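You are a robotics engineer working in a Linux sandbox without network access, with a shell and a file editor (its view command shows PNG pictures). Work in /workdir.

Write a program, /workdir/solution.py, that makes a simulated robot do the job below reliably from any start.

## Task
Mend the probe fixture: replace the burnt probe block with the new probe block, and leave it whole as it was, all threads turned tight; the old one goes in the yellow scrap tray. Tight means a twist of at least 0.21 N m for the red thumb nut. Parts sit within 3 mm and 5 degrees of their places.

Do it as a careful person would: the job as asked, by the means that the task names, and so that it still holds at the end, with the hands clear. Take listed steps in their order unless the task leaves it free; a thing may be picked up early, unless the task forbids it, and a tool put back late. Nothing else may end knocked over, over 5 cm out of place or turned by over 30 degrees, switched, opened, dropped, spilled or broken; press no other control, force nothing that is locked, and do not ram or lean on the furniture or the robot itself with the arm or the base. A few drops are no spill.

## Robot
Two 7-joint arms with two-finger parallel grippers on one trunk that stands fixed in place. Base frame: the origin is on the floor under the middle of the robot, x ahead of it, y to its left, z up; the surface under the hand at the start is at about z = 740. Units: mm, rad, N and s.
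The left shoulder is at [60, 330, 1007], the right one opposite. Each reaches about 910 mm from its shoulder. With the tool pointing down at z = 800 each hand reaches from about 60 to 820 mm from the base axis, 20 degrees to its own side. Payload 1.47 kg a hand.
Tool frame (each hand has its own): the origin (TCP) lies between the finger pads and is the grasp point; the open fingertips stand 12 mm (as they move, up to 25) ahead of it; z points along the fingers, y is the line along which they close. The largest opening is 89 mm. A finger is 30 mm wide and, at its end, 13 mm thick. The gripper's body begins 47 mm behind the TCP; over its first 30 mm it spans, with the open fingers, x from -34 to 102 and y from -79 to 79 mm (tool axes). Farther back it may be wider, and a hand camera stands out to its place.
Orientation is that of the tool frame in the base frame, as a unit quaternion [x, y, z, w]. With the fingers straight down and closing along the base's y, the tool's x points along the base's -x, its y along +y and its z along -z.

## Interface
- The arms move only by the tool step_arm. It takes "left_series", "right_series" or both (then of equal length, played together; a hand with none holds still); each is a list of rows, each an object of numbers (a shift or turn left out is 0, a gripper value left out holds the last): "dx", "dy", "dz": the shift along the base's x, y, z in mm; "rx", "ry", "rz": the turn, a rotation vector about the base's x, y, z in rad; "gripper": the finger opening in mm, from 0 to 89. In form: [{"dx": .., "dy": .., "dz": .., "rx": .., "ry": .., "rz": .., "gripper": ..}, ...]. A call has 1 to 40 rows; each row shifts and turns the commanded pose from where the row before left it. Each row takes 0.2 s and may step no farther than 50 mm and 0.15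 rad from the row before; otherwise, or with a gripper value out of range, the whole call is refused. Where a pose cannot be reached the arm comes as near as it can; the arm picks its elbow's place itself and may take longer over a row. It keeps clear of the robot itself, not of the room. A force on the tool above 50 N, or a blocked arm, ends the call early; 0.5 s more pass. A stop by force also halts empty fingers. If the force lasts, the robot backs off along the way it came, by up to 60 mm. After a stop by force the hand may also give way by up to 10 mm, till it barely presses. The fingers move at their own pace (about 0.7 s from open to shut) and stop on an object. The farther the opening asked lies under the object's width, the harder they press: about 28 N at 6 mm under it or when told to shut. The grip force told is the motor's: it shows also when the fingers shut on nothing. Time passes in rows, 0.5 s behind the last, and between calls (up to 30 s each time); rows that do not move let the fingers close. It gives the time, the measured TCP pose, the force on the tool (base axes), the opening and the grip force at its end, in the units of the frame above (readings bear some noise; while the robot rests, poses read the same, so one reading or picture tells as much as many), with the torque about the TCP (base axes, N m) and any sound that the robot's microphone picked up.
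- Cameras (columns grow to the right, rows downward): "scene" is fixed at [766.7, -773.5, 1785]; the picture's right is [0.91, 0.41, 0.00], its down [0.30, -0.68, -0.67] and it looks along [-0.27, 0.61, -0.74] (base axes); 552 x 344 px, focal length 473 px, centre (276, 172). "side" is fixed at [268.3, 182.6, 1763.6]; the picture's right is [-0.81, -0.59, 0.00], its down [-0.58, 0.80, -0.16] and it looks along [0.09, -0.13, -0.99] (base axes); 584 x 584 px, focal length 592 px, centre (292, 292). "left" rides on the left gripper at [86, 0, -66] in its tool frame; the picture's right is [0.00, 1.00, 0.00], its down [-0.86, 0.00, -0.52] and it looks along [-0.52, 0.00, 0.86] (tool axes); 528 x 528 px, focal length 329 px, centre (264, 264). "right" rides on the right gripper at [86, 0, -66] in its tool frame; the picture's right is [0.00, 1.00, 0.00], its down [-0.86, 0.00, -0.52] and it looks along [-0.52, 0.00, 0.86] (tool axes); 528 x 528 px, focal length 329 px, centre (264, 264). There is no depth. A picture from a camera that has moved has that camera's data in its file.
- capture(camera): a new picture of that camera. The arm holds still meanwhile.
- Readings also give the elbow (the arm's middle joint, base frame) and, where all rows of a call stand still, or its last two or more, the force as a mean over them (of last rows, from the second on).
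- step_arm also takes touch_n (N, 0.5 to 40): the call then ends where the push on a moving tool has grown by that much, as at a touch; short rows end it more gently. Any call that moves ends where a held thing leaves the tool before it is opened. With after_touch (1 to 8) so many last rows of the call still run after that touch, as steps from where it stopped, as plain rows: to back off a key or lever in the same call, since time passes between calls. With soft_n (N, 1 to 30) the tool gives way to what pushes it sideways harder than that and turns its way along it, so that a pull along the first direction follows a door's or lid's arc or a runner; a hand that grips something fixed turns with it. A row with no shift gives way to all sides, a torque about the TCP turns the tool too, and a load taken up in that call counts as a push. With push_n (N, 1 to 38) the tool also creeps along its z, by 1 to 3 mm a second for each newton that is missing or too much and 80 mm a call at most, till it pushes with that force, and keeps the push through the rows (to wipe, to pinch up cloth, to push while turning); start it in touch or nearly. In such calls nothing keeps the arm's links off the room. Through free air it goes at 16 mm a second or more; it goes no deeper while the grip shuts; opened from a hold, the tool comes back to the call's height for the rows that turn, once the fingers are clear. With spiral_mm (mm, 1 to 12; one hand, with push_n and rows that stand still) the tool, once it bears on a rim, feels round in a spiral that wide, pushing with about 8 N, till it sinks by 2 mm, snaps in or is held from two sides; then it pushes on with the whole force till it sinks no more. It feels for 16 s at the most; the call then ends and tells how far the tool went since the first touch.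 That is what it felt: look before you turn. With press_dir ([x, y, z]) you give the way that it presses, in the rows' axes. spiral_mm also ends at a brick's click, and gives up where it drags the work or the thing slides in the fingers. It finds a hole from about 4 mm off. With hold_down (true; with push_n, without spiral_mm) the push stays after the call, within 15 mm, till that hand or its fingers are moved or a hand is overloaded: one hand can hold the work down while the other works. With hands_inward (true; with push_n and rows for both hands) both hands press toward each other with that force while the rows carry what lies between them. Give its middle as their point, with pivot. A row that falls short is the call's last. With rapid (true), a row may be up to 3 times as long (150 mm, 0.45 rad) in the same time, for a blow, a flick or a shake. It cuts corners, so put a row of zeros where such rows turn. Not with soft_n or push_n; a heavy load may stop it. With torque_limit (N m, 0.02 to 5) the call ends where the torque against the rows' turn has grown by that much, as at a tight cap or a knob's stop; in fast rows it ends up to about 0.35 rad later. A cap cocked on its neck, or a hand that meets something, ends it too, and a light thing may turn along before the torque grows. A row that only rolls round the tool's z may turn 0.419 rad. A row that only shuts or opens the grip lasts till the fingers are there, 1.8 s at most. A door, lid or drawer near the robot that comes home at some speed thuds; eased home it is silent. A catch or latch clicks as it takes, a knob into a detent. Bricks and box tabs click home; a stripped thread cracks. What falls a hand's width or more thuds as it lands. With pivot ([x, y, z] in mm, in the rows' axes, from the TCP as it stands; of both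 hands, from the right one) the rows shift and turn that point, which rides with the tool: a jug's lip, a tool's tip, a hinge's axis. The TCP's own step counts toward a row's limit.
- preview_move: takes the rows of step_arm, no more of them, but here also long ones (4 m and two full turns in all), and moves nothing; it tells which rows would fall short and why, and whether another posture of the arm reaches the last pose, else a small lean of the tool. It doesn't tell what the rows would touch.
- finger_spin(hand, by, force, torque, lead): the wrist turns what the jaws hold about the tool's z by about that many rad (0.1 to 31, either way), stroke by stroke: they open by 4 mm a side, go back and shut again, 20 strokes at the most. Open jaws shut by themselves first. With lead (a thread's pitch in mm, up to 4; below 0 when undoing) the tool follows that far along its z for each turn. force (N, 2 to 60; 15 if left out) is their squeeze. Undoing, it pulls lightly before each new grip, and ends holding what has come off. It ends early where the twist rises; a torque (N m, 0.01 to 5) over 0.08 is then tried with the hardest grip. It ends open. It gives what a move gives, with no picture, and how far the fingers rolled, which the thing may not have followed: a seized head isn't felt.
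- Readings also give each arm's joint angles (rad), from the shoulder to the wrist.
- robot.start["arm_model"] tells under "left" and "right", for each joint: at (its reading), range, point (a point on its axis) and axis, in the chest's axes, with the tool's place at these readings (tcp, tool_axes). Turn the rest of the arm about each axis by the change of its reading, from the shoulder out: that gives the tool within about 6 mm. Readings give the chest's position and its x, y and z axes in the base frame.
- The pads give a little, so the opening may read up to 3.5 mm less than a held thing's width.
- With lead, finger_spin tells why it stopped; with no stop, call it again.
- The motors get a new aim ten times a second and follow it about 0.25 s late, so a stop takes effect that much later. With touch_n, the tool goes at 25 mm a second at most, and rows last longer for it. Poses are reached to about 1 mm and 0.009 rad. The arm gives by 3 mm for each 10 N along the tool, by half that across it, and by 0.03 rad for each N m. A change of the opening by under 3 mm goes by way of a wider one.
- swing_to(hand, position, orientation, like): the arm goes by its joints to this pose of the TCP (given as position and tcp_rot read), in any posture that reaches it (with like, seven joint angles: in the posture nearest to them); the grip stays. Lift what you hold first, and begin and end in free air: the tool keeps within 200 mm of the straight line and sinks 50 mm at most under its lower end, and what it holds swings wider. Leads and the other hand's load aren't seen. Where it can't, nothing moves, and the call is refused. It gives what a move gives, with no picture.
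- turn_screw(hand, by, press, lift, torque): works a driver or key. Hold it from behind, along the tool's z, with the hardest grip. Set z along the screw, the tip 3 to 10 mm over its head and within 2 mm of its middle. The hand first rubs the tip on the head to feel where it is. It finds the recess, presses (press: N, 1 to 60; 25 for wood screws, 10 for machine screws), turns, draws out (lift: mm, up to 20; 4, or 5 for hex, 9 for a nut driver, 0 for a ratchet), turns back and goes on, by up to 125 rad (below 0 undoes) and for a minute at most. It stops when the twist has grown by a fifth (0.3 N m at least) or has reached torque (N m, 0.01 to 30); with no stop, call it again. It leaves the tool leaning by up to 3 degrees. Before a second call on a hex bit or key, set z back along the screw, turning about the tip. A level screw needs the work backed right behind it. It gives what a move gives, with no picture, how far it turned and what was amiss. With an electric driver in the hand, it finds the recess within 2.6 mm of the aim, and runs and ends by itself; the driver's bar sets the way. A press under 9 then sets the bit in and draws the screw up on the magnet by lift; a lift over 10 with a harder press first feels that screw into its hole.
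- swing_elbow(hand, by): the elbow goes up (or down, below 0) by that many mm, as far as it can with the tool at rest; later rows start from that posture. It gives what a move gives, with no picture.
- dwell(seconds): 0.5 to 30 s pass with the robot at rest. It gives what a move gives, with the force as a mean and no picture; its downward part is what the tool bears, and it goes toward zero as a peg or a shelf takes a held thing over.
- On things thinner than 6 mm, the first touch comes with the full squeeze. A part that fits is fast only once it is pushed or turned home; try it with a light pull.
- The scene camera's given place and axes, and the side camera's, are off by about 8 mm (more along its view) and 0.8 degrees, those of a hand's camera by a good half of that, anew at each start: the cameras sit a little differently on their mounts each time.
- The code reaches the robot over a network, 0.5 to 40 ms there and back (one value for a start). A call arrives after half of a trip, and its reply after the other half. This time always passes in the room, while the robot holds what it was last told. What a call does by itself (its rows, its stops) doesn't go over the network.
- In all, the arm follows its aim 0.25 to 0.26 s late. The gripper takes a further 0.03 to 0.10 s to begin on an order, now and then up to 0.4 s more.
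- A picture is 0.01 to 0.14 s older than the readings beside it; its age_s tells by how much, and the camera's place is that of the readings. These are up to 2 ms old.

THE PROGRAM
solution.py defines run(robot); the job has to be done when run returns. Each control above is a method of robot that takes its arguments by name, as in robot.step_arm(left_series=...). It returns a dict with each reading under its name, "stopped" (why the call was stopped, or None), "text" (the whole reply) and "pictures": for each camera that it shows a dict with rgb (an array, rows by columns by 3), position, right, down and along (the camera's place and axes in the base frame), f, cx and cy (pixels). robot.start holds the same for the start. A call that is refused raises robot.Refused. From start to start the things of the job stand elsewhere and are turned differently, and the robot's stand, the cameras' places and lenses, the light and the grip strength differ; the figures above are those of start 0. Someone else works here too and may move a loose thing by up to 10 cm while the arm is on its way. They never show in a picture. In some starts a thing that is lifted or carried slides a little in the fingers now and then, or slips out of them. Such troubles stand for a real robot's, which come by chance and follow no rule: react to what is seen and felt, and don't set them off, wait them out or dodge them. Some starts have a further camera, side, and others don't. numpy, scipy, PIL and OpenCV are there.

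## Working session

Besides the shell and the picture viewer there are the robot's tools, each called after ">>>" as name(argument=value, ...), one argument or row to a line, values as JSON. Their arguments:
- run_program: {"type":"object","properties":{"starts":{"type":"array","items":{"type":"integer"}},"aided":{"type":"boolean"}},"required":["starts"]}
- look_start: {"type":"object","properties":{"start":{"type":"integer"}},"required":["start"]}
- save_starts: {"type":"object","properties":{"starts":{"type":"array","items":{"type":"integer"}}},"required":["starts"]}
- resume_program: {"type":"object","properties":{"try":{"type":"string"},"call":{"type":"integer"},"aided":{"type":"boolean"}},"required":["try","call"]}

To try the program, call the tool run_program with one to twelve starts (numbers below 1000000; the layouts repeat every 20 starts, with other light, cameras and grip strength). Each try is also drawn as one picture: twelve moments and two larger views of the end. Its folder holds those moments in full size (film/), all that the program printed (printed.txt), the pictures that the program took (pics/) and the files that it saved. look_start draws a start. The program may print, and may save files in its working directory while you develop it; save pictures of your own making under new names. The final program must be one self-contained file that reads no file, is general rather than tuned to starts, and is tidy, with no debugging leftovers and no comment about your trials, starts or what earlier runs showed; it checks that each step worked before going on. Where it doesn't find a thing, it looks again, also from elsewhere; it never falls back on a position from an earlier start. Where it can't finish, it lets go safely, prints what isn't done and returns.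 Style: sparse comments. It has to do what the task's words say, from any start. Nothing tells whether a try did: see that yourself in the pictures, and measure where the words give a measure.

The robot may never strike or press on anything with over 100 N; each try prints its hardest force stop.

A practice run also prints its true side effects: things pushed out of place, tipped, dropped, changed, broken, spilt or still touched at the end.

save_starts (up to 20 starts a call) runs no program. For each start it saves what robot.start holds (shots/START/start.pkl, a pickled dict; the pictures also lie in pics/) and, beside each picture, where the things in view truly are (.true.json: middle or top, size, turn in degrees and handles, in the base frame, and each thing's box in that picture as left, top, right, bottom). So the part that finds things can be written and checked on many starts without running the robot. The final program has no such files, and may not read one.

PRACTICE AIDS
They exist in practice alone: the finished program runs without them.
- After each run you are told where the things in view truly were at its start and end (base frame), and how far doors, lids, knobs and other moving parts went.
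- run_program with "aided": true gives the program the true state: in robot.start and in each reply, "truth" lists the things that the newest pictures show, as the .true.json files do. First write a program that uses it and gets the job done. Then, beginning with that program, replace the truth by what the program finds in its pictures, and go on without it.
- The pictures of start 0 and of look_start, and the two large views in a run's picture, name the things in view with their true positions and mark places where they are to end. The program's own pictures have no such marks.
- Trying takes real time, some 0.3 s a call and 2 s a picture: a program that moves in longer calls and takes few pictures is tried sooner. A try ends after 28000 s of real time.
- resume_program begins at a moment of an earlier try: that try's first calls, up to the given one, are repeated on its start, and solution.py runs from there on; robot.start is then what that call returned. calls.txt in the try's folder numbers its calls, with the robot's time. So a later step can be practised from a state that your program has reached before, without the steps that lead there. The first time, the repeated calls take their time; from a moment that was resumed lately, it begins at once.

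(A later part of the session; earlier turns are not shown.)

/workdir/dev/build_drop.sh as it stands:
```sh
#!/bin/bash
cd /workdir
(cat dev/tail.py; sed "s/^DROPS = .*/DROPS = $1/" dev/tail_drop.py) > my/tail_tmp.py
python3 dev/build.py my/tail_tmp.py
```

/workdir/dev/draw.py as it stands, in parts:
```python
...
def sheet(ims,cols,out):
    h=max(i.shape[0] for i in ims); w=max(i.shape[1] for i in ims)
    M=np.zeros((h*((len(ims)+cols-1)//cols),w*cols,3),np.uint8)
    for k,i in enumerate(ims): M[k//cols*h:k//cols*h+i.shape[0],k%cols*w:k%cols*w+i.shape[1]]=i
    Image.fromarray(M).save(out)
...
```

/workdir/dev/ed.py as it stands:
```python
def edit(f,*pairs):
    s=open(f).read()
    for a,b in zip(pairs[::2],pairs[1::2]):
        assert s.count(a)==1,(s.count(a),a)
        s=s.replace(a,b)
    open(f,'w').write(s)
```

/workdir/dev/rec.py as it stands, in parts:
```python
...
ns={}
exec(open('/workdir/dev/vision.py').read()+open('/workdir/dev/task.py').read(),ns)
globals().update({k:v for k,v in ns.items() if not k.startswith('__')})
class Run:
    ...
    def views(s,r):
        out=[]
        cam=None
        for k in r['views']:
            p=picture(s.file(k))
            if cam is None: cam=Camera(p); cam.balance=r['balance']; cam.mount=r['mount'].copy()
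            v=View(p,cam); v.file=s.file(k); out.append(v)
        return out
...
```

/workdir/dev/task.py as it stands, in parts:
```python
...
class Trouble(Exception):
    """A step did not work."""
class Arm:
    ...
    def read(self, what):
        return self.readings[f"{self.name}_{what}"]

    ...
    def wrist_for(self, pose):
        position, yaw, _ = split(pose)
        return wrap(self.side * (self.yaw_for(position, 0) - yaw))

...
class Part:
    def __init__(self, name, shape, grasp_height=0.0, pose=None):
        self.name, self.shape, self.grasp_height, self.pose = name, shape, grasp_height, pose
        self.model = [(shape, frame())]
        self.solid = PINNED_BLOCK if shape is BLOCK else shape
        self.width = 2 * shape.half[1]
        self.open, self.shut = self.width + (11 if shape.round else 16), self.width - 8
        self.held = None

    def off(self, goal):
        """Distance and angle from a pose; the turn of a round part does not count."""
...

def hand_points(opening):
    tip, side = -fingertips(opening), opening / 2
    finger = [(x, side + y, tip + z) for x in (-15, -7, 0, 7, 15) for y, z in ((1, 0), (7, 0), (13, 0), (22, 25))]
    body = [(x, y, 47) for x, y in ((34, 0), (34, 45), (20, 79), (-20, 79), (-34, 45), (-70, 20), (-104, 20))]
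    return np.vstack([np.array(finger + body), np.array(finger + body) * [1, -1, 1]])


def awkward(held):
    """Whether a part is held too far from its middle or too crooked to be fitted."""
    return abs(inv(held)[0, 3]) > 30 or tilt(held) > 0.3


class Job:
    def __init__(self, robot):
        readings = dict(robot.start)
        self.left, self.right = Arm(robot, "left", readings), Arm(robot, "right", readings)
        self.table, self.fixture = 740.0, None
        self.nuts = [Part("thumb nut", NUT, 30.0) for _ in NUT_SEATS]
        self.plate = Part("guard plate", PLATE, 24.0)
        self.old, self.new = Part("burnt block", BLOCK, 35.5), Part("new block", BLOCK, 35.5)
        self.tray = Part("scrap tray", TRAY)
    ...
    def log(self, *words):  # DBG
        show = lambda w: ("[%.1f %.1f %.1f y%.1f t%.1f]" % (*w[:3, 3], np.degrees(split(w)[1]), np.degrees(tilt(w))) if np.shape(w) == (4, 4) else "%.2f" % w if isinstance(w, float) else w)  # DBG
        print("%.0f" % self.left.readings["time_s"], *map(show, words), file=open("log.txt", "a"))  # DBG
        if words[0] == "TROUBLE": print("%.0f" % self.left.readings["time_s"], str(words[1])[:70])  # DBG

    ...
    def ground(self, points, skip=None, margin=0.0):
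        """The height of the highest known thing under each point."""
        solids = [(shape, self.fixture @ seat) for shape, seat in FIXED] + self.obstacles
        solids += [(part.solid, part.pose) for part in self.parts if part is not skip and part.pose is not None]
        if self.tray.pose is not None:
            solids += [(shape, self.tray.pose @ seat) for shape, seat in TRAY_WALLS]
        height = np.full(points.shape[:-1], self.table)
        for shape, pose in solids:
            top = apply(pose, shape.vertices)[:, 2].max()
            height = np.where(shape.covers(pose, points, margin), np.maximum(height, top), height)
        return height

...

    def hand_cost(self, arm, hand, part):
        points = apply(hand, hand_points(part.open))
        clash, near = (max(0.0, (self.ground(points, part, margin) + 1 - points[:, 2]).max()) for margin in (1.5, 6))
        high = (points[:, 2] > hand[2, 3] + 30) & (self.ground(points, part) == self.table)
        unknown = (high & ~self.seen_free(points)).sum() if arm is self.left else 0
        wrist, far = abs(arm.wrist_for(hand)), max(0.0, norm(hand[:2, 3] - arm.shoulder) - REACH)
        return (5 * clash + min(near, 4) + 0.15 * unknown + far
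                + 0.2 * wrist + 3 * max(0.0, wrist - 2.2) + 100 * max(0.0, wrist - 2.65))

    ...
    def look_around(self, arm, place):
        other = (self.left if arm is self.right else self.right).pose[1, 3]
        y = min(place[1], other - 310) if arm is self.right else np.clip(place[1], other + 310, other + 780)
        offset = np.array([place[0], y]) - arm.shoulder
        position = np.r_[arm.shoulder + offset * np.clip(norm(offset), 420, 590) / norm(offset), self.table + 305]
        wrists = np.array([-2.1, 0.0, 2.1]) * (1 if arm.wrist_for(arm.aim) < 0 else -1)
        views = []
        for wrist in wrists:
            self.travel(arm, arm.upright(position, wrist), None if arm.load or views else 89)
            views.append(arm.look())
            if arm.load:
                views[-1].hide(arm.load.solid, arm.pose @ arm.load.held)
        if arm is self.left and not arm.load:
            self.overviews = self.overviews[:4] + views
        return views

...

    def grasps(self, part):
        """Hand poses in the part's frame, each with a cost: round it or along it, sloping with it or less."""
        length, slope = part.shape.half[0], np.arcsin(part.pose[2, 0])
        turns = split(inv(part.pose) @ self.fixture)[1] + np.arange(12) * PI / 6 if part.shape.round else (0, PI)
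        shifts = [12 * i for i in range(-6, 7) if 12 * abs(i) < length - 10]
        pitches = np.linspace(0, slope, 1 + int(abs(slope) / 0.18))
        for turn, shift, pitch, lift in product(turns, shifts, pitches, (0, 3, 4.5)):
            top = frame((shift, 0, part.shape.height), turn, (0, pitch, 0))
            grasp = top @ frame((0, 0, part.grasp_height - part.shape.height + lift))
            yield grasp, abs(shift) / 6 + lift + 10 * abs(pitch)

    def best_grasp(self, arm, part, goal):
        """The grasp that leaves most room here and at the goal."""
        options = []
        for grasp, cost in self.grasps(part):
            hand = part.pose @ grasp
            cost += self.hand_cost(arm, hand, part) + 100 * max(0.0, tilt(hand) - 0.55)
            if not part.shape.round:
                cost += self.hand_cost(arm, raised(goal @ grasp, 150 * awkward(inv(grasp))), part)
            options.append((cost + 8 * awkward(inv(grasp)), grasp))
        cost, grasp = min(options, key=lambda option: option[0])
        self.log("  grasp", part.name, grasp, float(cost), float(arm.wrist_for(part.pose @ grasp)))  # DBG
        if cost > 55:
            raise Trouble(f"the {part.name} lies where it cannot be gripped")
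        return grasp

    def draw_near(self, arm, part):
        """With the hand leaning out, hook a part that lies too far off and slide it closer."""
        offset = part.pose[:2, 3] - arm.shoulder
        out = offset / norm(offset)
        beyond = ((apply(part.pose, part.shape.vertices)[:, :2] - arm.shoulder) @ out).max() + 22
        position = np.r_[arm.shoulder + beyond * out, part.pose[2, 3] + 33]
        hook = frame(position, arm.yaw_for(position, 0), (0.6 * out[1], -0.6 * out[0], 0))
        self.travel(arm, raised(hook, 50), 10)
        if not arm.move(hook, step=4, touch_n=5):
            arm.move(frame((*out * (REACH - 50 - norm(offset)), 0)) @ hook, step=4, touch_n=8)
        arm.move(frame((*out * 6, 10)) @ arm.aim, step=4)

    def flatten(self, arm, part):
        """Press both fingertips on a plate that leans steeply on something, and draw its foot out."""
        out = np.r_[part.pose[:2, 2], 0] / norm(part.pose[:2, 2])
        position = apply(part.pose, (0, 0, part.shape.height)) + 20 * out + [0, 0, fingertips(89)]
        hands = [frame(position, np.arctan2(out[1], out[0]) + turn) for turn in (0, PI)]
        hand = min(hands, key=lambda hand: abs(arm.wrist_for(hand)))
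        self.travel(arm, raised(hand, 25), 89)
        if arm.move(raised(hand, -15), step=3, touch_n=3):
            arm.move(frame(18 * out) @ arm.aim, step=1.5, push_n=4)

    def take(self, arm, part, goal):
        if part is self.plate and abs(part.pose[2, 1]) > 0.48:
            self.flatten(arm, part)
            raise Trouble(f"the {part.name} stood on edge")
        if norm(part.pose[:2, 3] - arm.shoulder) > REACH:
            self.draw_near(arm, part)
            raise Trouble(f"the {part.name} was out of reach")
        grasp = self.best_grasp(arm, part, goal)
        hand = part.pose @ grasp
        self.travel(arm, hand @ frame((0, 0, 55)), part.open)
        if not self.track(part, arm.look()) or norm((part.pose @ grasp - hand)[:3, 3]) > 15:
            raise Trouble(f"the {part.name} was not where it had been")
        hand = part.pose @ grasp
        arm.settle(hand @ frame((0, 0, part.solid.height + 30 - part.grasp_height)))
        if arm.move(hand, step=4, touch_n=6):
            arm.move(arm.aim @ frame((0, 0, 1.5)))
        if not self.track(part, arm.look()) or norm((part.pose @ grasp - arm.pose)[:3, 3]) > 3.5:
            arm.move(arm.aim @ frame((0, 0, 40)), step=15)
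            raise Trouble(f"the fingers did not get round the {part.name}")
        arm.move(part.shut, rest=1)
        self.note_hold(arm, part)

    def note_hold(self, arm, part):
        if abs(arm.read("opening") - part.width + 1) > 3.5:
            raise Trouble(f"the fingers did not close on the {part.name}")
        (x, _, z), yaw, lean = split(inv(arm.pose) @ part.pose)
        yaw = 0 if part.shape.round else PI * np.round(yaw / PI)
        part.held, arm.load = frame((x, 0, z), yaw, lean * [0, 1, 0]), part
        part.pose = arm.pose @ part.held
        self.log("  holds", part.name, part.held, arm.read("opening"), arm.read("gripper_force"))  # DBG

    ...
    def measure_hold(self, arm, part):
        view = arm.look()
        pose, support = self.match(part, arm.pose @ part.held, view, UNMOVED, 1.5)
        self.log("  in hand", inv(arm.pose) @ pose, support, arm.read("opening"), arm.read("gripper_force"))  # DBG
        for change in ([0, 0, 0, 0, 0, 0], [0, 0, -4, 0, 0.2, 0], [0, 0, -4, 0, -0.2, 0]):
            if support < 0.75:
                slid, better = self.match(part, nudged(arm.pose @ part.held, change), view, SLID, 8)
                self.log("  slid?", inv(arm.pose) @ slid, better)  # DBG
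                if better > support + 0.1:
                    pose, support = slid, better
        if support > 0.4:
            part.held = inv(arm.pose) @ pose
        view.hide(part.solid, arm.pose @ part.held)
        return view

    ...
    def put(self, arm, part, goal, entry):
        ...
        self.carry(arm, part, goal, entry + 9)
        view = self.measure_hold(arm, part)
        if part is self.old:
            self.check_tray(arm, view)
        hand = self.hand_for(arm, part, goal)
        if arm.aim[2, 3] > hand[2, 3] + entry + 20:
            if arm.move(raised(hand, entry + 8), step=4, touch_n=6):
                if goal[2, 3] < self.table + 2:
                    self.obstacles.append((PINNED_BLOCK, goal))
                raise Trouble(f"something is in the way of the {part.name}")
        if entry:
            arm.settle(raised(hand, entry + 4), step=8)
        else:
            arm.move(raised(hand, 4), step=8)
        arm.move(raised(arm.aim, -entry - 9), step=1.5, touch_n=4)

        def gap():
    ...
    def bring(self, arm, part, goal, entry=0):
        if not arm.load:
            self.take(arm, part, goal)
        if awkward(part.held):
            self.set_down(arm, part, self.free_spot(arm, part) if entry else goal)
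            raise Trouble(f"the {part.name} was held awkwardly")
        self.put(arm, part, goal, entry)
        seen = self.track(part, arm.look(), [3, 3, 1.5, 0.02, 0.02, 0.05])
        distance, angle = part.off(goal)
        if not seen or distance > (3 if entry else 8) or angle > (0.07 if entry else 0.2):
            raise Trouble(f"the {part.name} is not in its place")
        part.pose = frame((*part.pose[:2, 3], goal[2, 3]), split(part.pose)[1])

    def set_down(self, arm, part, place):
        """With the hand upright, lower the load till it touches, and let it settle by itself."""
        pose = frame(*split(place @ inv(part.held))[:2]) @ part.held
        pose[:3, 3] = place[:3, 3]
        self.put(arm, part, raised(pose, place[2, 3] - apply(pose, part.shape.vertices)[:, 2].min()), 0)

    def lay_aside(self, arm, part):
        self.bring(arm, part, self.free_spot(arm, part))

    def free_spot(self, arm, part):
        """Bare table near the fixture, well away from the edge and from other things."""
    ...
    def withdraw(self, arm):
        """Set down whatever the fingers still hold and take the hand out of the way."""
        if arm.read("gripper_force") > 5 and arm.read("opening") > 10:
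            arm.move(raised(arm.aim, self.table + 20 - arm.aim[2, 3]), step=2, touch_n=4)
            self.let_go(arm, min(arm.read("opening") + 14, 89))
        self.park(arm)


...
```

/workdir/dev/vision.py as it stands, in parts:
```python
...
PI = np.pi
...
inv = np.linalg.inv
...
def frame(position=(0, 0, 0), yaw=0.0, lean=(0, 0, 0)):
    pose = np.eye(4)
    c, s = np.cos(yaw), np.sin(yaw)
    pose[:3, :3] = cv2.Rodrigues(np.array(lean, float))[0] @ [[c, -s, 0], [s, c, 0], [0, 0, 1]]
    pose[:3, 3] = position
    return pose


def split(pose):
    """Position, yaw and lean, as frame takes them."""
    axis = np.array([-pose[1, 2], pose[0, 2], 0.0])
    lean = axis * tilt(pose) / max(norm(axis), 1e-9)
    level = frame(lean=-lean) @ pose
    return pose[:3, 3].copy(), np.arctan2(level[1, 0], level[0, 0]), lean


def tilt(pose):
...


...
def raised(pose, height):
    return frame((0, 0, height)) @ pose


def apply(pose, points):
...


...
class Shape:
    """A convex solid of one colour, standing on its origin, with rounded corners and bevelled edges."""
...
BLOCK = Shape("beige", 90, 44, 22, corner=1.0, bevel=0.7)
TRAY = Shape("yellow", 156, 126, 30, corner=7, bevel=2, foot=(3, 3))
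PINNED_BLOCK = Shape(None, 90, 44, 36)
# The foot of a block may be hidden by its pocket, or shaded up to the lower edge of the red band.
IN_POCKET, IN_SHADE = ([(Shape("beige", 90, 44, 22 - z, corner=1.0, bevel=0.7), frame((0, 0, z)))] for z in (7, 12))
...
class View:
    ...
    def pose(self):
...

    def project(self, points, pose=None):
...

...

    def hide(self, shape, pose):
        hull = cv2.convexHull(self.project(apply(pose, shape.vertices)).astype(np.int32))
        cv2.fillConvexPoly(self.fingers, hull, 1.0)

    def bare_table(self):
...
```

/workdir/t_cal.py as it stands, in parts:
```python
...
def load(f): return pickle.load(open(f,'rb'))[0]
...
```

>>> run_program(
  starts=[112,113,114,115,116,117,118,119,100,102,103,107],
  aided=true,
)

```text
start 112: the program ran to its end; ended at 856 s after 573 calls; force stops 0; side effects: none; picture: runs/027_start112/film.png
truly, at the start (base frame, mm): new probe block middle [535.0, 210.0, 758.0], turned 136.0 degrees; guard plate middle [497.0, 20.0, 817.0], turned -90.0 degrees; red thumb nut middle [497.0, 92.0, 832.0], turned -90.0 degrees; red thumb nut middle [497.0, -52.0, 832.0], turned -90.0 degrees; burnt probe block middle [497.0, 20.0, 808.0], turned -90.0 degrees; scrap tray top [497.0, -260.0, 744.0], turned -90.0 degrees; leaflet middle [736.0, 129.0, 873.0], turned -93.0 degrees; yellow scrap tray middle [497.0, -260.0, 754.0], turned -90.0 degrees
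truly, at the end (base frame, mm): new probe block middle [497.0, 20.0, 808.0], turned -90.0 degrees; guard plate middle [464.0, 33.0, 812.0], turned -90.0 degrees; red thumb nut middle [549.0, 90.0, 799.0], turned -78.0 degrees; red thumb nut middle [549.0, -52.0, 799.0], turned -65.0 degrees; burnt probe block middle [497.0, -260.0, 762.0], turned -90.0 degrees; scrap tray top [497.0, -260.0, 744.0], turned -90.0 degrees; blue power relay middle [547.0, -460.0, 755.0], turned -78.0 degrees; yellow scrap tray middle [497.0, -260.0, 754.0], turned -90.0 degrees; leaflet middle [736.0, 129.0, 873.0], turned -93.0 degrees
262 drop guard plate 24
287 the guard plate stood on edge
338 the guard plate was held awkwardly
421 drop burnt block 52
498 drop new block 111
571 drop guard plate 7
612 the guard plate stood on edge
652 the guard plate stood on edge
691 the guard plate stood on edge
730 the guard plate stood on edge
769 the guard plate stood on edge
810 the guard plate stood on edge
850 the guard plate stood on edge
Could not refit the guard plate: the guard plate stood on edge.
Not done: refit the guard plate.

start 113: the program ran to its end; ended at 530 s after 328 calls; force stops 0; side effects: none; picture: runs/027_start113/film.png
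truly, at the start (base frame, mm): new probe block middle [628.0, 349.0, 758.0], turned -124.0 degrees; guard plate middle [497.0, 20.0, 817.0], turned -90.0 degrees; red thumb nut middle [497.0, 92.0, 832.0], turned -90.0 degrees; red thumb nut middle [497.0, -52.0, 832.0], turned -90.0 degrees; burnt probe block middle [497.0, 20.0, 808.0], turned -90.0 degrees; scrap tray top [497.0, -260.0, 744.0], turned -90.0 degrees; yellow scrap tray middle [497.0, -260.0, 754.0], turned -90.0 degrees
truly, at the end (base frame, mm): new probe block middle [628.0, 349.0, 758.0], turned -124.0 degrees; guard plate middle [467.0, 29.0, 813.0], turned -90.0 degrees; red thumb nut middle [550.0, 92.0, 799.0], turned -75.0 degrees; red thumb nut middle [550.0, -52.0, 799.0], turned -66.0 degrees; burnt probe block middle [497.0, 20.0, 808.0], turned -90.0 degrees; scrap tray top [497.0, -260.0, 744.0], turned -90.0 degrees; blue power relay middle [547.0, -460.0, 755.0], turned -78.0 degrees; yellow scrap tray middle [497.0, -260.0, 754.0], turned -90.0 degrees
258 drop guard plate 14
285 the guard plate stood on edge
326 the guard plate stood on edge
366 the guard plate stood on edge
406 the guard plate stood on edge
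445 the guard plate stood on edge
484 the guard plate stood on edge
525 the guard plate stood on edge
Could not take off the guard plate: the guard plate stood on edge.
Not done: take off the guard plate; put the burnt block in the scrap tray; fit the new block; refit the guard plate.

start 114: the program ran to its end; ended at 582 s after 391 calls; force stops 0; side effects: none; picture: runs/027_start114/film.png
truly, at the start (base frame, mm): new probe block middle [722.0, 331.0, 758.0], turned -87.0 degrees; guard plate middle [497.0, 20.0, 817.0], turned -90.0 degrees; red thumb nut middle [497.0, 92.0, 832.0], turned -90.0 degrees; red thumb nut middle [497.0, -52.0, 832.0], turned -90.0 degrees; burnt probe block middle [497.0, 20.0, 808.0], turned -90.0 degrees; scrap tray top [497.0, -260.0, 744.0], turned -90.0 degrees; yellow scrap tray middle [497.0, -260.0, 754.0], turned -90.0 degrees
truly, at the end (base frame, mm): new probe block middle [497.0, 20.0, 808.0], turned -90.0 degrees; guard plate middle [497.0, 20.0, 817.0], turned -90.0 degrees; red thumb nut middle [552.0, 92.0, 799.0], turned -87.0 degrees; red thumb nut middle [551.0, -51.0, 799.0], turned -67.0 degrees; burnt probe block middle [496.0, -261.0, 762.0], turned -90.0 degrees; scrap tray top [497.0, -260.0, 744.0], turned -90.0 degrees; blue power relay middle [547.0, -460.0, 755.0], turned -78.0 degrees; yellow scrap tray middle [497.0, -260.0, 754.0], turned -90.0 degrees
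260 drop guard plate 19
350 drop burnt block 21
383 the fingers did not get round the burnt block
461 drop new block 111
534 drop guard plate 10
The new block is fitted, both nuts are tight and the burnt block is in the scrap tray.

start 115: the program ran to its end; ended at 552 s after 337 calls; force stops 0; side effects: none; picture: runs/027_start115/film.png
truly, at the start (base frame, mm): new probe block middle [470.0, 127.0, 758.0], turned 16.0 degrees; guard plate middle [397.0, -130.0, 817.0], turned -90.0 degrees; red thumb nut middle [397.0, -58.0, 832.0], turned -90.0 degrees; red thumb nut middle [397.0, -202.0, 832.0], turned -90.0 degrees; burnt probe block middle [397.0, -130.0, 808.0], turned -90.0 degrees; scrap tray top [397.0, -410.0, 744.0], turned -90.0 degrees; yellow scrap tray middle [397.0, -410.0, 754.0], turned -90.0 degrees; leaflet middle [645.0, -267.0, 873.0], turned -93.0 degrees; blue power relay middle [447.0, -610.0, 755.0], turned -78.0 degrees
truly, at the end (base frame, mm): new probe block middle [470.0, 127.0, 758.0], turned 16.0 degrees; guard plate middle [363.0, -112.0, 812.0], turned -90.0 degrees; red thumb nut middle [450.0, -59.0, 799.0], turned -60.0 degrees; red thumb nut middle [450.0, -203.0, 799.0], turned -49.0 degrees; burnt probe block middle [397.0, -130.0, 808.0], turned -90.0 degrees; scrap tray top [397.0, -410.0, 744.0], turned -90.0 degrees; blue power relay middle [447.0, -610.0, 755.0], turned -78.0 degrees; yellow scrap tray middle [397.0, -410.0, 754.0], turned -90.0 degrees
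269 drop guard plate 22
312 the guard plate stood on edge
352 the guard plate stood on edge
391 the guard plate stood on edge
429 the guard plate stood on edge
468 the guard plate stood on edge
508 the guard plate stood on edge
547 the guard plate stood on edge
Could not take off the guard plate: the guard plate stood on edge.
Not done: take off the guard plate; put the burnt block in the scrap tray; fit the new block; refit the guard plate.

start 116: the program ran to its end; ended at 461 s after 265 calls; force stops 0; side effects: none; picture: runs/027_start116/film.png
truly, at the start (base frame, mm): new probe block middle [496.0, 270.0, 758.0], turned -13.0 degrees; guard plate middle [497.0, -30.0, 817.0], turned -90.0 degrees; red thumb nut middle [497.0, 42.0, 832.0], turned -90.0 degrees; red thumb nut middle [497.0, -102.0, 832.0], turned -90.0 degrees; burnt probe block middle [497.0, -30.0, 808.0], turned -90.0 degrees; scrap tray top [497.0, -310.0, 744.0], turned -90.0 degrees; yellow scrap tray middle [497.0, -310.0, 754.0], turned -90.0 degrees; blue power relay middle [547.0, -510.0, 755.0], turned -78.0 degrees
truly, at the end (base frame, mm): new probe block middle [496.0, 270.0, 758.0], turned -13.0 degrees; guard plate middle [464.0, -13.0, 812.0], turned -90.0 degrees; red thumb nut middle [551.0, 43.0, 799.0], turned -72.0 degrees; red thumb nut middle [550.0, -101.0, 799.0], turned -63.0 degrees; burnt probe block middle [497.0, -30.0, 808.0], turned -90.0 degrees; scrap tray top [497.0, -310.0, 744.0], turned -90.0 degrees; blue power relay middle [547.0, -510.0, 755.0], turned -78.0 degrees; yellow scrap tray middle [497.0, -310.0, 754.0], turned -90.0 degrees
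260 drop guard plate 22
286 the guard plate stood on edge
315 the guard plate stood on edge
344 the guard plate stood on edge
372 the guard plate stood on edge
400 the guard plate stood on edge
427 the guard plate stood on edge
455 the guard plate stood on edge
Could not take off the guard plate: the guard plate stood on edge.
Not done: take off the guard plate; put the burnt block in the scrap tray; fit the new block; refit the guard plate.

start 117: the program ran to its end; ended at 463 s after 265 calls; force stops 0; side effects: none; picture: runs/027_start117/film.png
truly, at the start (base frame, mm): new probe block middle [298.0, 199.0, 758.0], turned 148.0 degrees; guard plate middle [397.0, -30.0, 817.0], turned -90.0 degrees; red thumb nut middle [397.0, 42.0, 832.0], turned -90.0 degrees; red thumb nut middle [397.0, -102.0, 832.0], turned -90.0 degrees; burnt probe block middle [397.0, -30.0, 808.0], turned -90.0 degrees; scrap tray top [397.0, -310.0, 744.0], turned -90.0 degrees; yellow scrap tray middle [397.0, -310.0, 754.0], turned -90.0 degrees; leaflet middle [648.0, -142.0, 873.0], turned -72.0 degrees
truly, at the end (base frame, mm): new probe block middle [298.0, 199.0, 758.0], turned 148.0 degrees; guard plate middle [368.0, -12.0, 814.0], turned -90.0 degrees; red thumb nut middle [450.0, 42.0, 799.0], turned -64.0 degrees; red thumb nut middle [449.0, -101.0, 799.0], turned -48.0 degrees; burnt probe block middle [397.0, -30.0, 808.0], turned -90.0 degrees; scrap tray top [397.0, -310.0, 744.0], turned -90.0 degrees; blue power relay middle [447.0, -510.0, 755.0], turned -78.0 degrees; yellow scrap tray middle [397.0, -310.0, 754.0], turned -90.0 degrees
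259 drop guard plate 22
286 the guard plate stood on edge
315 the guard plate stood on edge
344 the guard plate stood on edge
373 the guard plate stood on edge
401 the guard plate stood on edge
429 the guard plate stood on edge
458 the guard plate stood on edge
Could not take off the guard plate: the guard plate stood on edge.
Not done: take off the guard plate; put the burnt block in the scrap tray; fit the new block; refit the guard plate.

start 118: the program ran to its end; ended at 680 s after 454 calls; force stops 0; side effects: none; picture: runs/027_start118/film.png
truly, at the start (base frame, mm): new probe block middle [581.0, 225.0, 758.0], turned 166.0 degrees; guard plate middle [447.0, 20.0, 817.0], turned -90.0 degrees; red thumb nut middle [447.0, 92.0, 832.0], turned -90.0 degrees; red thumb nut middle [447.0, -52.0, 832.0], turned -90.0 degrees; burnt probe block middle [447.0, 20.0, 808.0], turned -90.0 degrees; scrap tray top [447.0, -260.0, 744.0], turned -90.0 degrees; yellow scrap tray middle [447.0, -260.0, 754.0], turned -90.0 degrees; blue power relay middle [497.0, -460.0, 755.0], turned -78.0 degrees; leaflet middle [807.0, 51.0, 873.0], turned -94.0 degrees
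truly, at the end (base frame, mm): new probe block middle [447.0, 20.0, 808.0], turned -90.0 degrees; guard plate middle [447.0, 20.0, 817.0], turned -90.0 degrees; red thumb nut middle [500.0, 92.0, 799.0], turned -75.0 degrees; red thumb nut middle [500.0, -53.0, 799.0], turned -75.0 degrees; burnt probe block middle [446.0, -259.0, 762.0], turned -90.0 degrees; scrap tray top [447.0, -260.0, 744.0], turned -90.0 degrees; blue power relay middle [497.0, -460.0, 755.0], turned -78.0 degrees; yellow scrap tray middle [447.0, -260.0, 754.0], turned -90.0 degrees
257 drop guard plate 12
283 the guard plate stood on edge
312 the guard plate stood on edge
340 the guard plate stood on edge
368 the guard plate stood on edge
457 drop burnt block 141
491 the fingers did not get round the burnt block
565 drop new block 93
632 drop guard plate 37
The new block is fitted, both nuts are tight and the burnt block is in the scrap tray.

start 119: the program ran to its end; ended at 476 s after 273 calls; force stops 0; side effects: none; picture: runs/027_start119/film.png
truly, at the start (base frame, mm): new probe block middle [461.0, 370.0, 758.0], turned -93.0 degrees; guard plate middle [397.0, 20.0, 817.0], turned -90.0 degrees; red thumb nut middle [397.0, 92.0, 832.0], turned -90.0 degrees; red thumb nut middle [397.0, -52.0, 832.0], turned -90.0 degrees; burnt probe block middle [397.0, 20.0, 808.0], turned -90.0 degrees; scrap tray top [397.0, -260.0, 744.0], turned -90.0 degrees; yellow scrap tray middle [397.0, -260.0, 754.0], turned -90.0 degrees; leaflet middle [663.0, -113.0, 873.0], turned -93.0 degrees
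truly, at the end (base frame, mm): new probe block middle [461.0, 370.0, 758.0], turned -93.0 degrees; guard plate middle [362.0, 32.0, 812.0], turned -90.0 degrees; red thumb nut middle [449.0, 91.0, 799.0], turned -69.0 degrees; red thumb nut middle [449.0, -53.0, 799.0], turned -60.0 degrees; burnt probe block middle [397.0, 20.0, 808.0], turned -90.0 degrees; scrap tray top [397.0, -260.0, 744.0], turned -90.0 degrees; blue power relay middle [447.0, -460.0, 755.0], turned -78.0 degrees; yellow scrap tray middle [397.0, -260.0, 754.0], turned -90.0 degrees
259 drop guard plate 24
301 the guard plate stood on edge
330 the guard plate stood on edge
358 the guard plate stood on edge
387 the guard plate stood on edge
414 the guard plate stood on edge
442 the guard plate stood on edge
470 the guard plate stood on edge
Could not take off the guard plate: the guard plate stood on edge.
Not done: take off the guard plate; put the burnt block in the scrap tray; fit the new block; refit the guard plate.

start 100: the program ran to its end; ended at 516 s after 315 calls; force stops 0; side effects: none; picture: runs/027_start100/film.png
truly, at the start (base frame, mm): new probe block middle [496.0, 316.0, 758.0], turned 66.0 degrees; guard plate middle [447.0, 20.0, 817.0], turned -90.0 degrees; red thumb nut middle [447.0, 92.0, 832.0], turned -90.0 degrees; red thumb nut middle [447.0, -52.0, 832.0], turned -90.0 degrees; burnt probe block middle [447.0, 20.0, 808.0], turned -90.0 degrees; scrap tray top [447.0, -260.0, 744.0], turned -90.0 degrees; yellow scrap tray middle [447.0, -260.0, 754.0], turned -90.0 degrees; leaflet middle [733.0, 12.0, 873.0], turned -106.0 degrees
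truly, at the end (base frame, mm): new probe block middle [496.0, 316.0, 758.0], turned 66.0 degrees; guard plate middle [400.0, 34.0, 806.0], turned -90.0 degrees; red thumb nut middle [500.0, 92.0, 799.0], turned -76.0 degrees; red thumb nut middle [502.0, -53.0, 799.0], turned -66.0 degrees; burnt probe block middle [447.0, 20.0, 808.0], turned -90.0 degrees; scrap tray top [447.0, -260.0, 744.0], turned -90.0 degrees; blue power relay middle [497.0, -460.0, 755.0], turned -78.0 degrees; yellow scrap tray middle [447.0, -260.0, 754.0], turned -90.0 degrees
252 drop guard plate 10
307 the guard plate stood on edge
335 the guard plate stood on edge
362 the guard plate stood on edge
389 the guard plate stood on edge
443 the guard plate stood on edge
483 the guard plate stood on edge
511 the guard plate stood on edge
Could not take off the guard plate: the guard plate stood on edge.
Not done: take off the guard plate; put the burnt block in the scrap tray; fit the new block; refit the guard plate.

start 102: the program ran to its end; ended at 458 s after 269 calls; force stops 0; side effects: none; picture: runs/027_start102/film.png
truly, at the start (base frame, mm): new probe block middle [475.0, 231.0, 758.0], turned 127.0 degrees; guard plate middle [547.0, 20.0, 817.0], turned -90.0 degrees; red thumb nut middle [547.0, 92.0, 832.0], turned -90.0 degrees; red thumb nut middle [547.0, -52.0, 832.0], turned -90.0 degrees; burnt probe block middle [547.0, 20.0, 808.0], turned -90.0 degrees; scrap tray top [547.0, -260.0, 744.0], turned -90.0 degrees; yellow scrap tray middle [547.0, -260.0, 754.0], turned -90.0 degrees
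truly, at the end (base frame, mm): new probe block middle [475.0, 231.0, 758.0], turned 127.0 degrees; guard plate middle [508.0, 42.0, 808.0], turned -90.0 degrees; red thumb nut middle [600.0, 92.0, 799.0], turned -75.0 degrees; red thumb nut middle [602.0, -53.0, 799.0], turned -69.0 degrees; burnt probe block middle [547.0, 20.0, 808.0], turned -90.0 degrees; scrap tray top [547.0, -260.0, 744.0], turned -90.0 degrees; blue power relay middle [597.0, -460.0, 755.0], turned -78.0 degrees; yellow scrap tray middle [547.0, -260.0, 754.0], turned -90.0 degrees
259 drop guard plate 23
286 the guard plate stood on edge
314 the guard plate stood on edge
343 the guard plate stood on edge
371 the guard plate stood on edge
398 the guard plate stood on edge
425 the guard plate stood on edge
453 the guard plate stood on edge
Could not take off the guard plate: the guard plate stood on edge.
Not done: take off the guard plate; put the burnt block in the scrap tray; fit the new block; refit the guard plate.

start 103: the program ran to its end; ended at 547 s after 361 calls; force stops 0; side effects: none; picture: runs/027_start103/film.png
truly, at the start (base frame, mm): new probe block middle [517.0, 221.0, 758.0], turned 176.0 degrees; guard plate middle [397.0, 20.0, 817.0], turned -90.0 degrees; red thumb nut middle [397.0, 92.0, 832.0], turned -90.0 degrees; red thumb nut middle [397.0, -52.0, 832.0], turned -90.0 degrees; burnt probe block middle [397.0, 20.0, 808.0], turned -90.0 degrees; scrap tray top [397.0, -260.0, 744.0], turned -90.0 degrees; yellow scrap tray middle [397.0, -260.0, 754.0], turned -90.0 degrees
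truly, at the end (base frame, mm): new probe block middle [397.0, 21.0, 808.0], turned -90.0 degrees; guard plate middle [397.0, 20.0, 817.0], turned -90.0 degrees; red thumb nut middle [448.0, 92.0, 799.0], turned -66.0 degrees; red thumb nut middle [449.0, -52.0, 799.0], turned -55.0 degrees; burnt probe block middle [397.0, -262.0, 762.0], turned -90.0 degrees; scrap tray top [397.0, -260.0, 744.0], turned -90.0 degrees; blue power relay middle [447.0, -460.0, 755.0], turned -78.0 degrees; yellow scrap tray middle [397.0, -260.0, 754.0], turned -90.0 degrees
256 drop guard plate 15
350 drop burnt block 42
425 drop new block 75
488 stopped in row 9 (left hand): the held thing left the tool; the comman
The new block is fitted, both nuts are tight and the burnt block is in the scrap tray.

start 107: the program ran to its end; ended at 557 s after 364 calls; force stops 0; side effects: none; picture: runs/027_start107/film.png
truly, at the start (base frame, mm): new probe block middle [522.0, 127.0, 758.0], turned 121.0 degrees; guard plate middle [397.0, -80.0, 817.0], turned -90.0 degrees; red thumb nut middle [397.0, -8.0, 832.0], turned -90.0 degrees; red thumb nut middle [397.0, -152.0, 832.0], turned -90.0 degrees; burnt probe block middle [397.0, -80.0, 808.0], turned -90.0 degrees; scrap tray top [397.0, -360.0, 744.0], turned -90.0 degrees; yellow scrap tray middle [397.0, -360.0, 754.0], turned -90.0 degrees; blue power relay middle [447.0, -560.0, 755.0], turned -78.0 degrees; leaflet middle [727.0, -105.0, 873.0], turned -93.0 degrees
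truly, at the end (base frame, mm): new probe block middle [397.0, -80.0, 808.0], turned -90.0 degrees; guard plate middle [398.0, -80.0, 817.0], turned -90.0 degrees; red thumb nut middle [450.0, -9.0, 799.0], turned -62.0 degrees; red thumb nut middle [450.0, -152.0, 799.0], turned -55.0 degrees; burnt probe block middle [397.0, -359.0, 762.0], turned -90.0 degrees; scrap tray top [397.0, -360.0, 744.0], turned -90.0 degrees; blue power relay middle [447.0, -560.0, 755.0], turned -78.0 degrees; yellow scrap tray middle [397.0, -360.0, 754.0], turned -90.0 degrees
264 drop guard plate 21
356 drop burnt block 31
432 stopped in row 12 (left hand): the held thing left the tool; the comma
509 drop guard plate 11
The new block is fitted, both nuts are tight and the burnt block is in the scrap tray.
```

```bash
cd /workdir && for s in 112 113 115 116 117 118 119 100 102; do echo -n "$s: "; grep "RECOVERED guard" runs/027_start$s/log.txt | sed 's/.*\[//; s/\]//' | awk '{printf "(%s %s) ",$2,$5}'; echo; done; python3 - <<'E'
import pickle,numpy as np
for s in (113,116,118):
    c=pickle.load(open('/workdir/runs/027_start%d/calls.pkl'%s,'rb'))
    i=[k for k,x in enumerate(c) if x[2].get('push_n')==4][0]
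    for x in c[i-2:i+1]:
        r=x[3]; print(s,x[1],x[2],r['left_position'],r['left_ft_force'],r['left_moment'],r['stopped'] and r['stopped'][:50],r['time_s'])
E
grep -B7 "not get round" runs/027_start11[48]/log.txt -h | cut -c1-130
```

```text
112: (27.3 t44.7) (56.9 t0.3) (39.1 t0.1) (29.5 t42.7) (29.5 t42.6) (29.6 t42.5) (29.7 t42.4) (29.8 t42.3) (29.7 t42.3) (29.8 t42.0) 
113: (26.1 t46.1) (26.0 t46.1) (26.0 t45.9) (26.2 t46.0) (26.2 t45.8) (26.3 t45.6) (26.5 t45.6) 
115: (30.0 t41.9) (29.9 t41.5) (30.3 t41.7) (30.3 t41.4) (30.3 t41.5) (30.3 t41.2) (30.6 t41.4) 
116: (29.5 t42.1) (29.7 t42.1) (29.6 t42.1) (29.8 t41.8) (29.8 t42.1) (29.6 t42.0) (29.7 t42.0) 
117: (25.1 t47.1) (24.8 t47.2) (25.1 t47.1) (24.8 t47.1) (24.8 t47.2) (25.0 t47.2) (25.0 t46.9) 
118: (29.4 t42.7) (29.7 t42.4) (29.5 t42.5) (30.1 t42.0) (46.9 t23.8) (41.0 t27.1) 
119: (32.2 t40.2) (32.1 t40.1) (32.1 t40.2) (32.1 t40.2) (32.2 t40.2) (32.2 t40.0) (32.3 t40.0) 
100: (26.5 t46.0) (26.4 t45.6) (26.7 t45.4) (27.1 t44.9) (27.8 t44.3) (27.6 t44.4) (27.5 t44.1) 
102: (32.4 t39.9) (35.5 t30.6) (36.0 t30.1) (36.0 t30.3) (36.5 t29.9) (36.4 t29.4) (36.6 t29.7) 
113 step_arm {'left_series': 1} [445.1, 29.5, 854.7] [0.0, -1.8, -0.2] [0.0, 0.02, -0.01] None 279.2
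113 step_arm {'left_series': 14, 'touch_n': 3} [444.4, 29.5, 825.3] [-1.5, 0.5, 0.6] [0.07, -0.02, 0.04] stopped in row 12 (left hand): the force on the to 282.1
113 step_arm {'left_series': 12, 'push_n': 4} [426.3, 29.3, 806.9] [0.0, -0.7, -0.3] [0.01, -0.01, 0.0] None 285.0
116 step_arm {'left_series': 1} [441.9, -12.6, 853.2] [0.3, -0.7, 0.0] [0.0, 0.02, 0.01] None 280.5
116 step_arm {'left_series': 14, 'touch_n': 3} [440.4, -12.2, 823.8] [-0.9, 0.8, 0.7] [0.01, 0.02, -0.02] stopped in row 12 (left hand): the force on the to 283.4
116 step_arm {'left_series': 12, 'push_n': 4} [422.1, -11.5, 806.5] [-0.5, -0.8, -1.0] [0.03, 0.02, 0.0] None 286.3
118 step_arm {'left_series': 1} [390.1, 31.3, 852.9] [-0.2, 0.9, -1.1] [-0.03, -0.05, 0.0] None 277.4
118 step_arm {'left_series': 14, 'touch_n': 3} [391.1, 30.4, 824.6] [-0.2, -0.2, 1.3] [0.03, -0.01, 0.02] stopped in row 12 (left hand): the force on the to 280.4
118 step_arm {'left_series': 12, 'push_n': 4} [372.4, 29.7, 808.5] [-0.5, 0.7, -0.9] [-0.01, -0.01, 0.0] None 283.3
365   candidate burnt block [442.4 -7.4 790.2 y10.0 t0.0] [442.0 -4.9 790.3 y-0.2 t16.2] 0.32 True [-12, -10, -12]
365   candidate burnt block [497.7 20.1 790.0 y90.0 t0.1] [497.6 19.1 786.6 y90.2 t3.8] 0.48 True [-12, -8, -10]
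365 found burnt block [462.2 16.1 792.1 y90.0 t6.4]
365 RECOVERED burnt block [-4.1 35.5 2.1 y-0.1 t6.4]
365   grasp burnt block [0.0 0.0 35.5 y180.0 t0.0] 0.45 -0.85
375   track burnt block [462.4 13.5 791.9 y90.3 t6.4] 0.68
382   track burnt block [462.5 16.1 794.1 y89.8 t6.4] 0.50
383 TROUBLE the fingers did not get round the burnt block
--
471   candidate burnt block [410.8 -75.4 790.1 y30.0 t0.0] [421.1 -79.4 801.6 y15.0 t48.1] 0.22 True [-10, -8, -14]
471   candidate burnt block [447.7 19.8 790.1 y90.0 t0.0] [442.7 14.3 794.4 y90.2 t15.0] 0.55 True [-24, -18, -22]
471 found burnt block [398.8 -131.3 755.7 y90.4 t27.9]
471 RECOVERED burnt block [-151.0 49.0 -34.4 y0.4 t27.9]
471   grasp burnt block [0.0 0.0 35.5 y180.0 t0.0] 0.50 -1.09
483   track burnt block [399.0 -131.8 755.3 y90.9 t28.3] 0.62
490   track burnt block [398.9 -135.6 753.3 y92.7 t28.3] 0.37
491 TROUBLE the fingers did not get round the burnt block
```

```bash
cd /workdir && cat > my/win.py <<'E'
import sys; sys.path.insert(0,'/workdir/dev')
from rec import *
ims=[]
for name in ('024_start100','024_start103'):
    R=Run(name)
    f=[r for r in R.fits if r['by']=='track' and r['model'][0][0]=='PLATE' and r['pose'][2,3]<750][-3]
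    v=R.views(f)[0]; P=f['out'][0]
    xs,ys=np.meshgrid(np.arange(-100,100,0.25),np.arange(-40,40,0.25))
    px=v.project(apply(P,np.stack([xs,ys,np.full_like(xs,10)],-1))).astype(np.float32)
    im=cv2.remap(np.clip(v.rgb/v.level*200,0,255).astype(np.uint8),px,None,cv2.INTER_LINEAR)
    for x in (-40,-30,30,40): cv2.line(im,(int((x+100)*4),0),(int((x+100)*4),320),(255,0,0),1)
    for y in (-15,15): cv2.line(im,(0,int((y+40)*4)),(800,int((y+40)*4)),(255,0,0),1)
    ims.append(im)
sheet(ims,1,'/workdir/my/win.png')
E
python3 my/win.py
```

```text
(no output)
```

View /workdir/my/win.png

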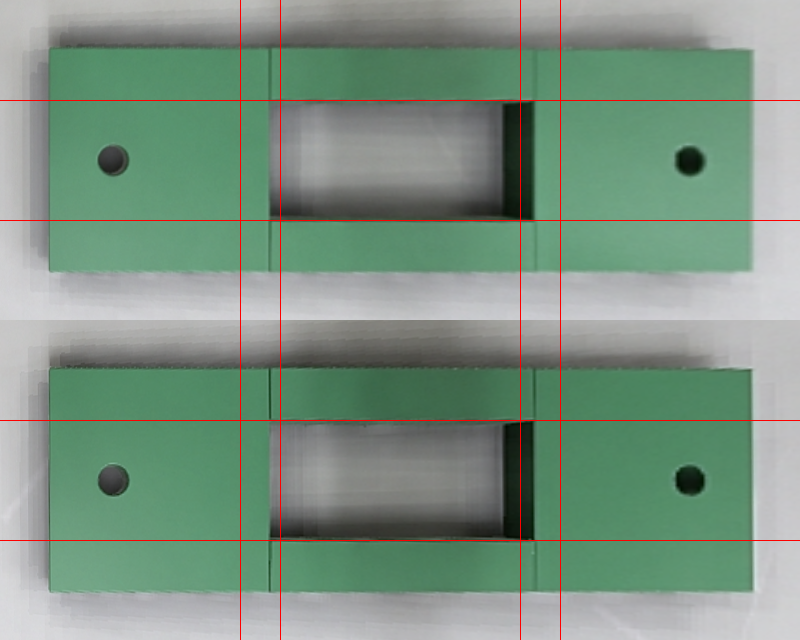

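```bash
cd /workdir && python3 - <<'E'
import sys; sys.path.insert(0,'dev')
from ed import edit
edit('dev/vision.py',
'''PINNED_BLOCK = Shape(None, 90, 44, 36)
''','''PINS = Shape(None, 62, 26, 36)
RIM = 13
''')
s=open('dev/task.py').read()
a=s.index('    def grasps('); b=s.index('    def draw_near(')
s=s[:a]+'''    def best_grasp(self, arm, part, goal):
        """The hand's pose in the part's frame, and the width gripped, that leave most room here and at the goal."""
        turns, shifts, spans = (0, PI), (0, 12, -12, 24, -24), [(0, part.breadth)]
        if part.shape.round:
            turns, shifts = split(inv(part.pose) @ self.fixture)[1] + np.arange(12) * PI / 6, (0,)
        if part is self.plate:
            spans += [(side * (part.breadth - RIM) / 2, RIM) for side in (-1, 1)]
        options = []
        for turn, shift, (offset, width), lift in product(turns, shifts, spans, (0, 3)):
            by_rim = width == RIM
            grasp = frame((shift, offset, part.grasp_height + 3 * by_rim + lift), turn)
            cost = self.hand_cost(arm, part.pose @ grasp, part, width) + lift + abs(shift) * (2 if by_rim else 1 / 6)
            if not part.shape.round:
                cost += self.hand_cost(arm, raised(goal @ grasp, 150 * by_rim), part, width)
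            options.append((cost + 10 * by_rim, grasp, width))
        cost, grasp, width = min(options, key=lambda option: option[0])
        self.log("  grasp", part.name, grasp, float(cost), float(arm.wrist_for(part.pose @ grasp)))  # DBG
        if cost > 50 or tilt(part.pose) > 1.0:
            raise Trouble(f"the {part.name} lies where it cannot be gripped")
        return grasp, width

'''+s[b:]
a=s.index('    def flatten('); b=s.index('    def take(')
s=s[:a]+s[b:]
a=s.index('    def set_down('); b=s.index('    def lay_aside(')
s=s[:a]+s[b:]
a=s.index('def awkward('); b=s.index('class Job:')
s=s[:a]+s[b:]
open('dev/task.py','w').write(s)
edit('dev/task.py',
'''        if part is self.plate and abs(part.pose[2, 1]) > 0.48:
            self.flatten(arm, part)
            raise Trouble(f"the {part.name} stood on edge")
''','',
'''        grasp = self.best_grasp(arm, part, goal)
''','''        grasp, part.width = self.best_grasp(arm, part, goal)
''',
'''        if awkward(part.held):
            self.set_down(arm, part, self.free_spot(arm, part) if entry else goal)
            raise Trouble(f"the {part.name} was held awkwardly")
''','''        if entry and part.width == RIM:
            self.lay_aside(arm, part)
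            self.take(arm, part, goal)
''',
'''        self.solid = PINNED_BLOCK if shape is BLOCK else shape
        self.width = 2 * shape.half[1]
        self.open, self.shut = self.width + (11 if shape.round else 16), self.width - 8
        self.held = None

''','''        self.solids = [shape, PINS] if shape is BLOCK else [shape]
        self.width = self.breadth = 2 * shape.half[1]
        self.held = None

    @property
    def open(self):
        return opening_for(self.width)

    @property
    def shut(self):
        return self.width - 8

''',
'''def hand_points(opening):
''','''def opening_for(width):
    return width + (16 if width > 30 else 11)


def hand_points(opening):
''',
'''        solids += [(part.solid, part.pose) for part in self.parts if part is not skip and part.pose is not None]
''','''        solids += [(shape, part.pose) for part in self.parts if part is not skip and part.pose is not None
                   for shape in part.solids]
''',
'''    def hand_cost(self, arm, hand, part):
        points = apply(hand, hand_points(part.open))
''','''    def hand_cost(self, arm, hand, part, width=None):
        points = apply(hand, hand_points(opening_for(width or part.width)))
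''',
'''views[-1].hide(arm.load.solid, arm.pose @ arm.load.held)''','''views[-1].hide(arm.load.solids, arm.pose @ arm.load.held)''',
'''view.hide(part.solid, arm.pose @ part.held)''','''view.hide(part.solids, arm.pose @ part.held)''',
'''part.solid.height + 30''','''part.solids[-1].height + 30''',
'''self.obstacles.append((PINNED_BLOCK, goal))''','''self.obstacles.append((PINS, goal))''',
'''        (x, _, z), yaw, lean = split(inv(arm.pose) @ part.pose)
''','''        (x, y, z), yaw, lean = split(inv(arm.pose) @ part.pose)
        y = np.copysign(part.breadth - part.width, y) / 2
''',
'''frame((x, 0, z), yaw, lean * [0, 1, 0]), part''','''frame((x, y, z), yaw, lean * [0, 1, 0]), part''',
'''arm.read("opening") > 10:''','''arm.read("opening") > RIM - 4:''')
edit('dev/vision.py','''    def hide(self, shape, pose):
        hull = cv2.convexHull(self.project(apply(pose, shape.vertices)).astype(np.int32))
        cv2.fillConvexPoly(self.fingers, hull, 1.0)
''','''    def hide(self, shapes, pose):
        corners = self.project(apply(pose, np.vstack([shape.vertices for shape in shapes])))
        cv2.fillConvexPoly(self.fingers, cv2.convexHull(corners.astype(np.int32)), 1.0)
''')
E
grep -n "\.solid\b\|PINNED\|awkward" dev/task.py dev/vision.py
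dev/build_drop.sh '{("guard plate",False):(8,26),("guard plate",True):(4,28)}'
```

```text
1150 lines
```

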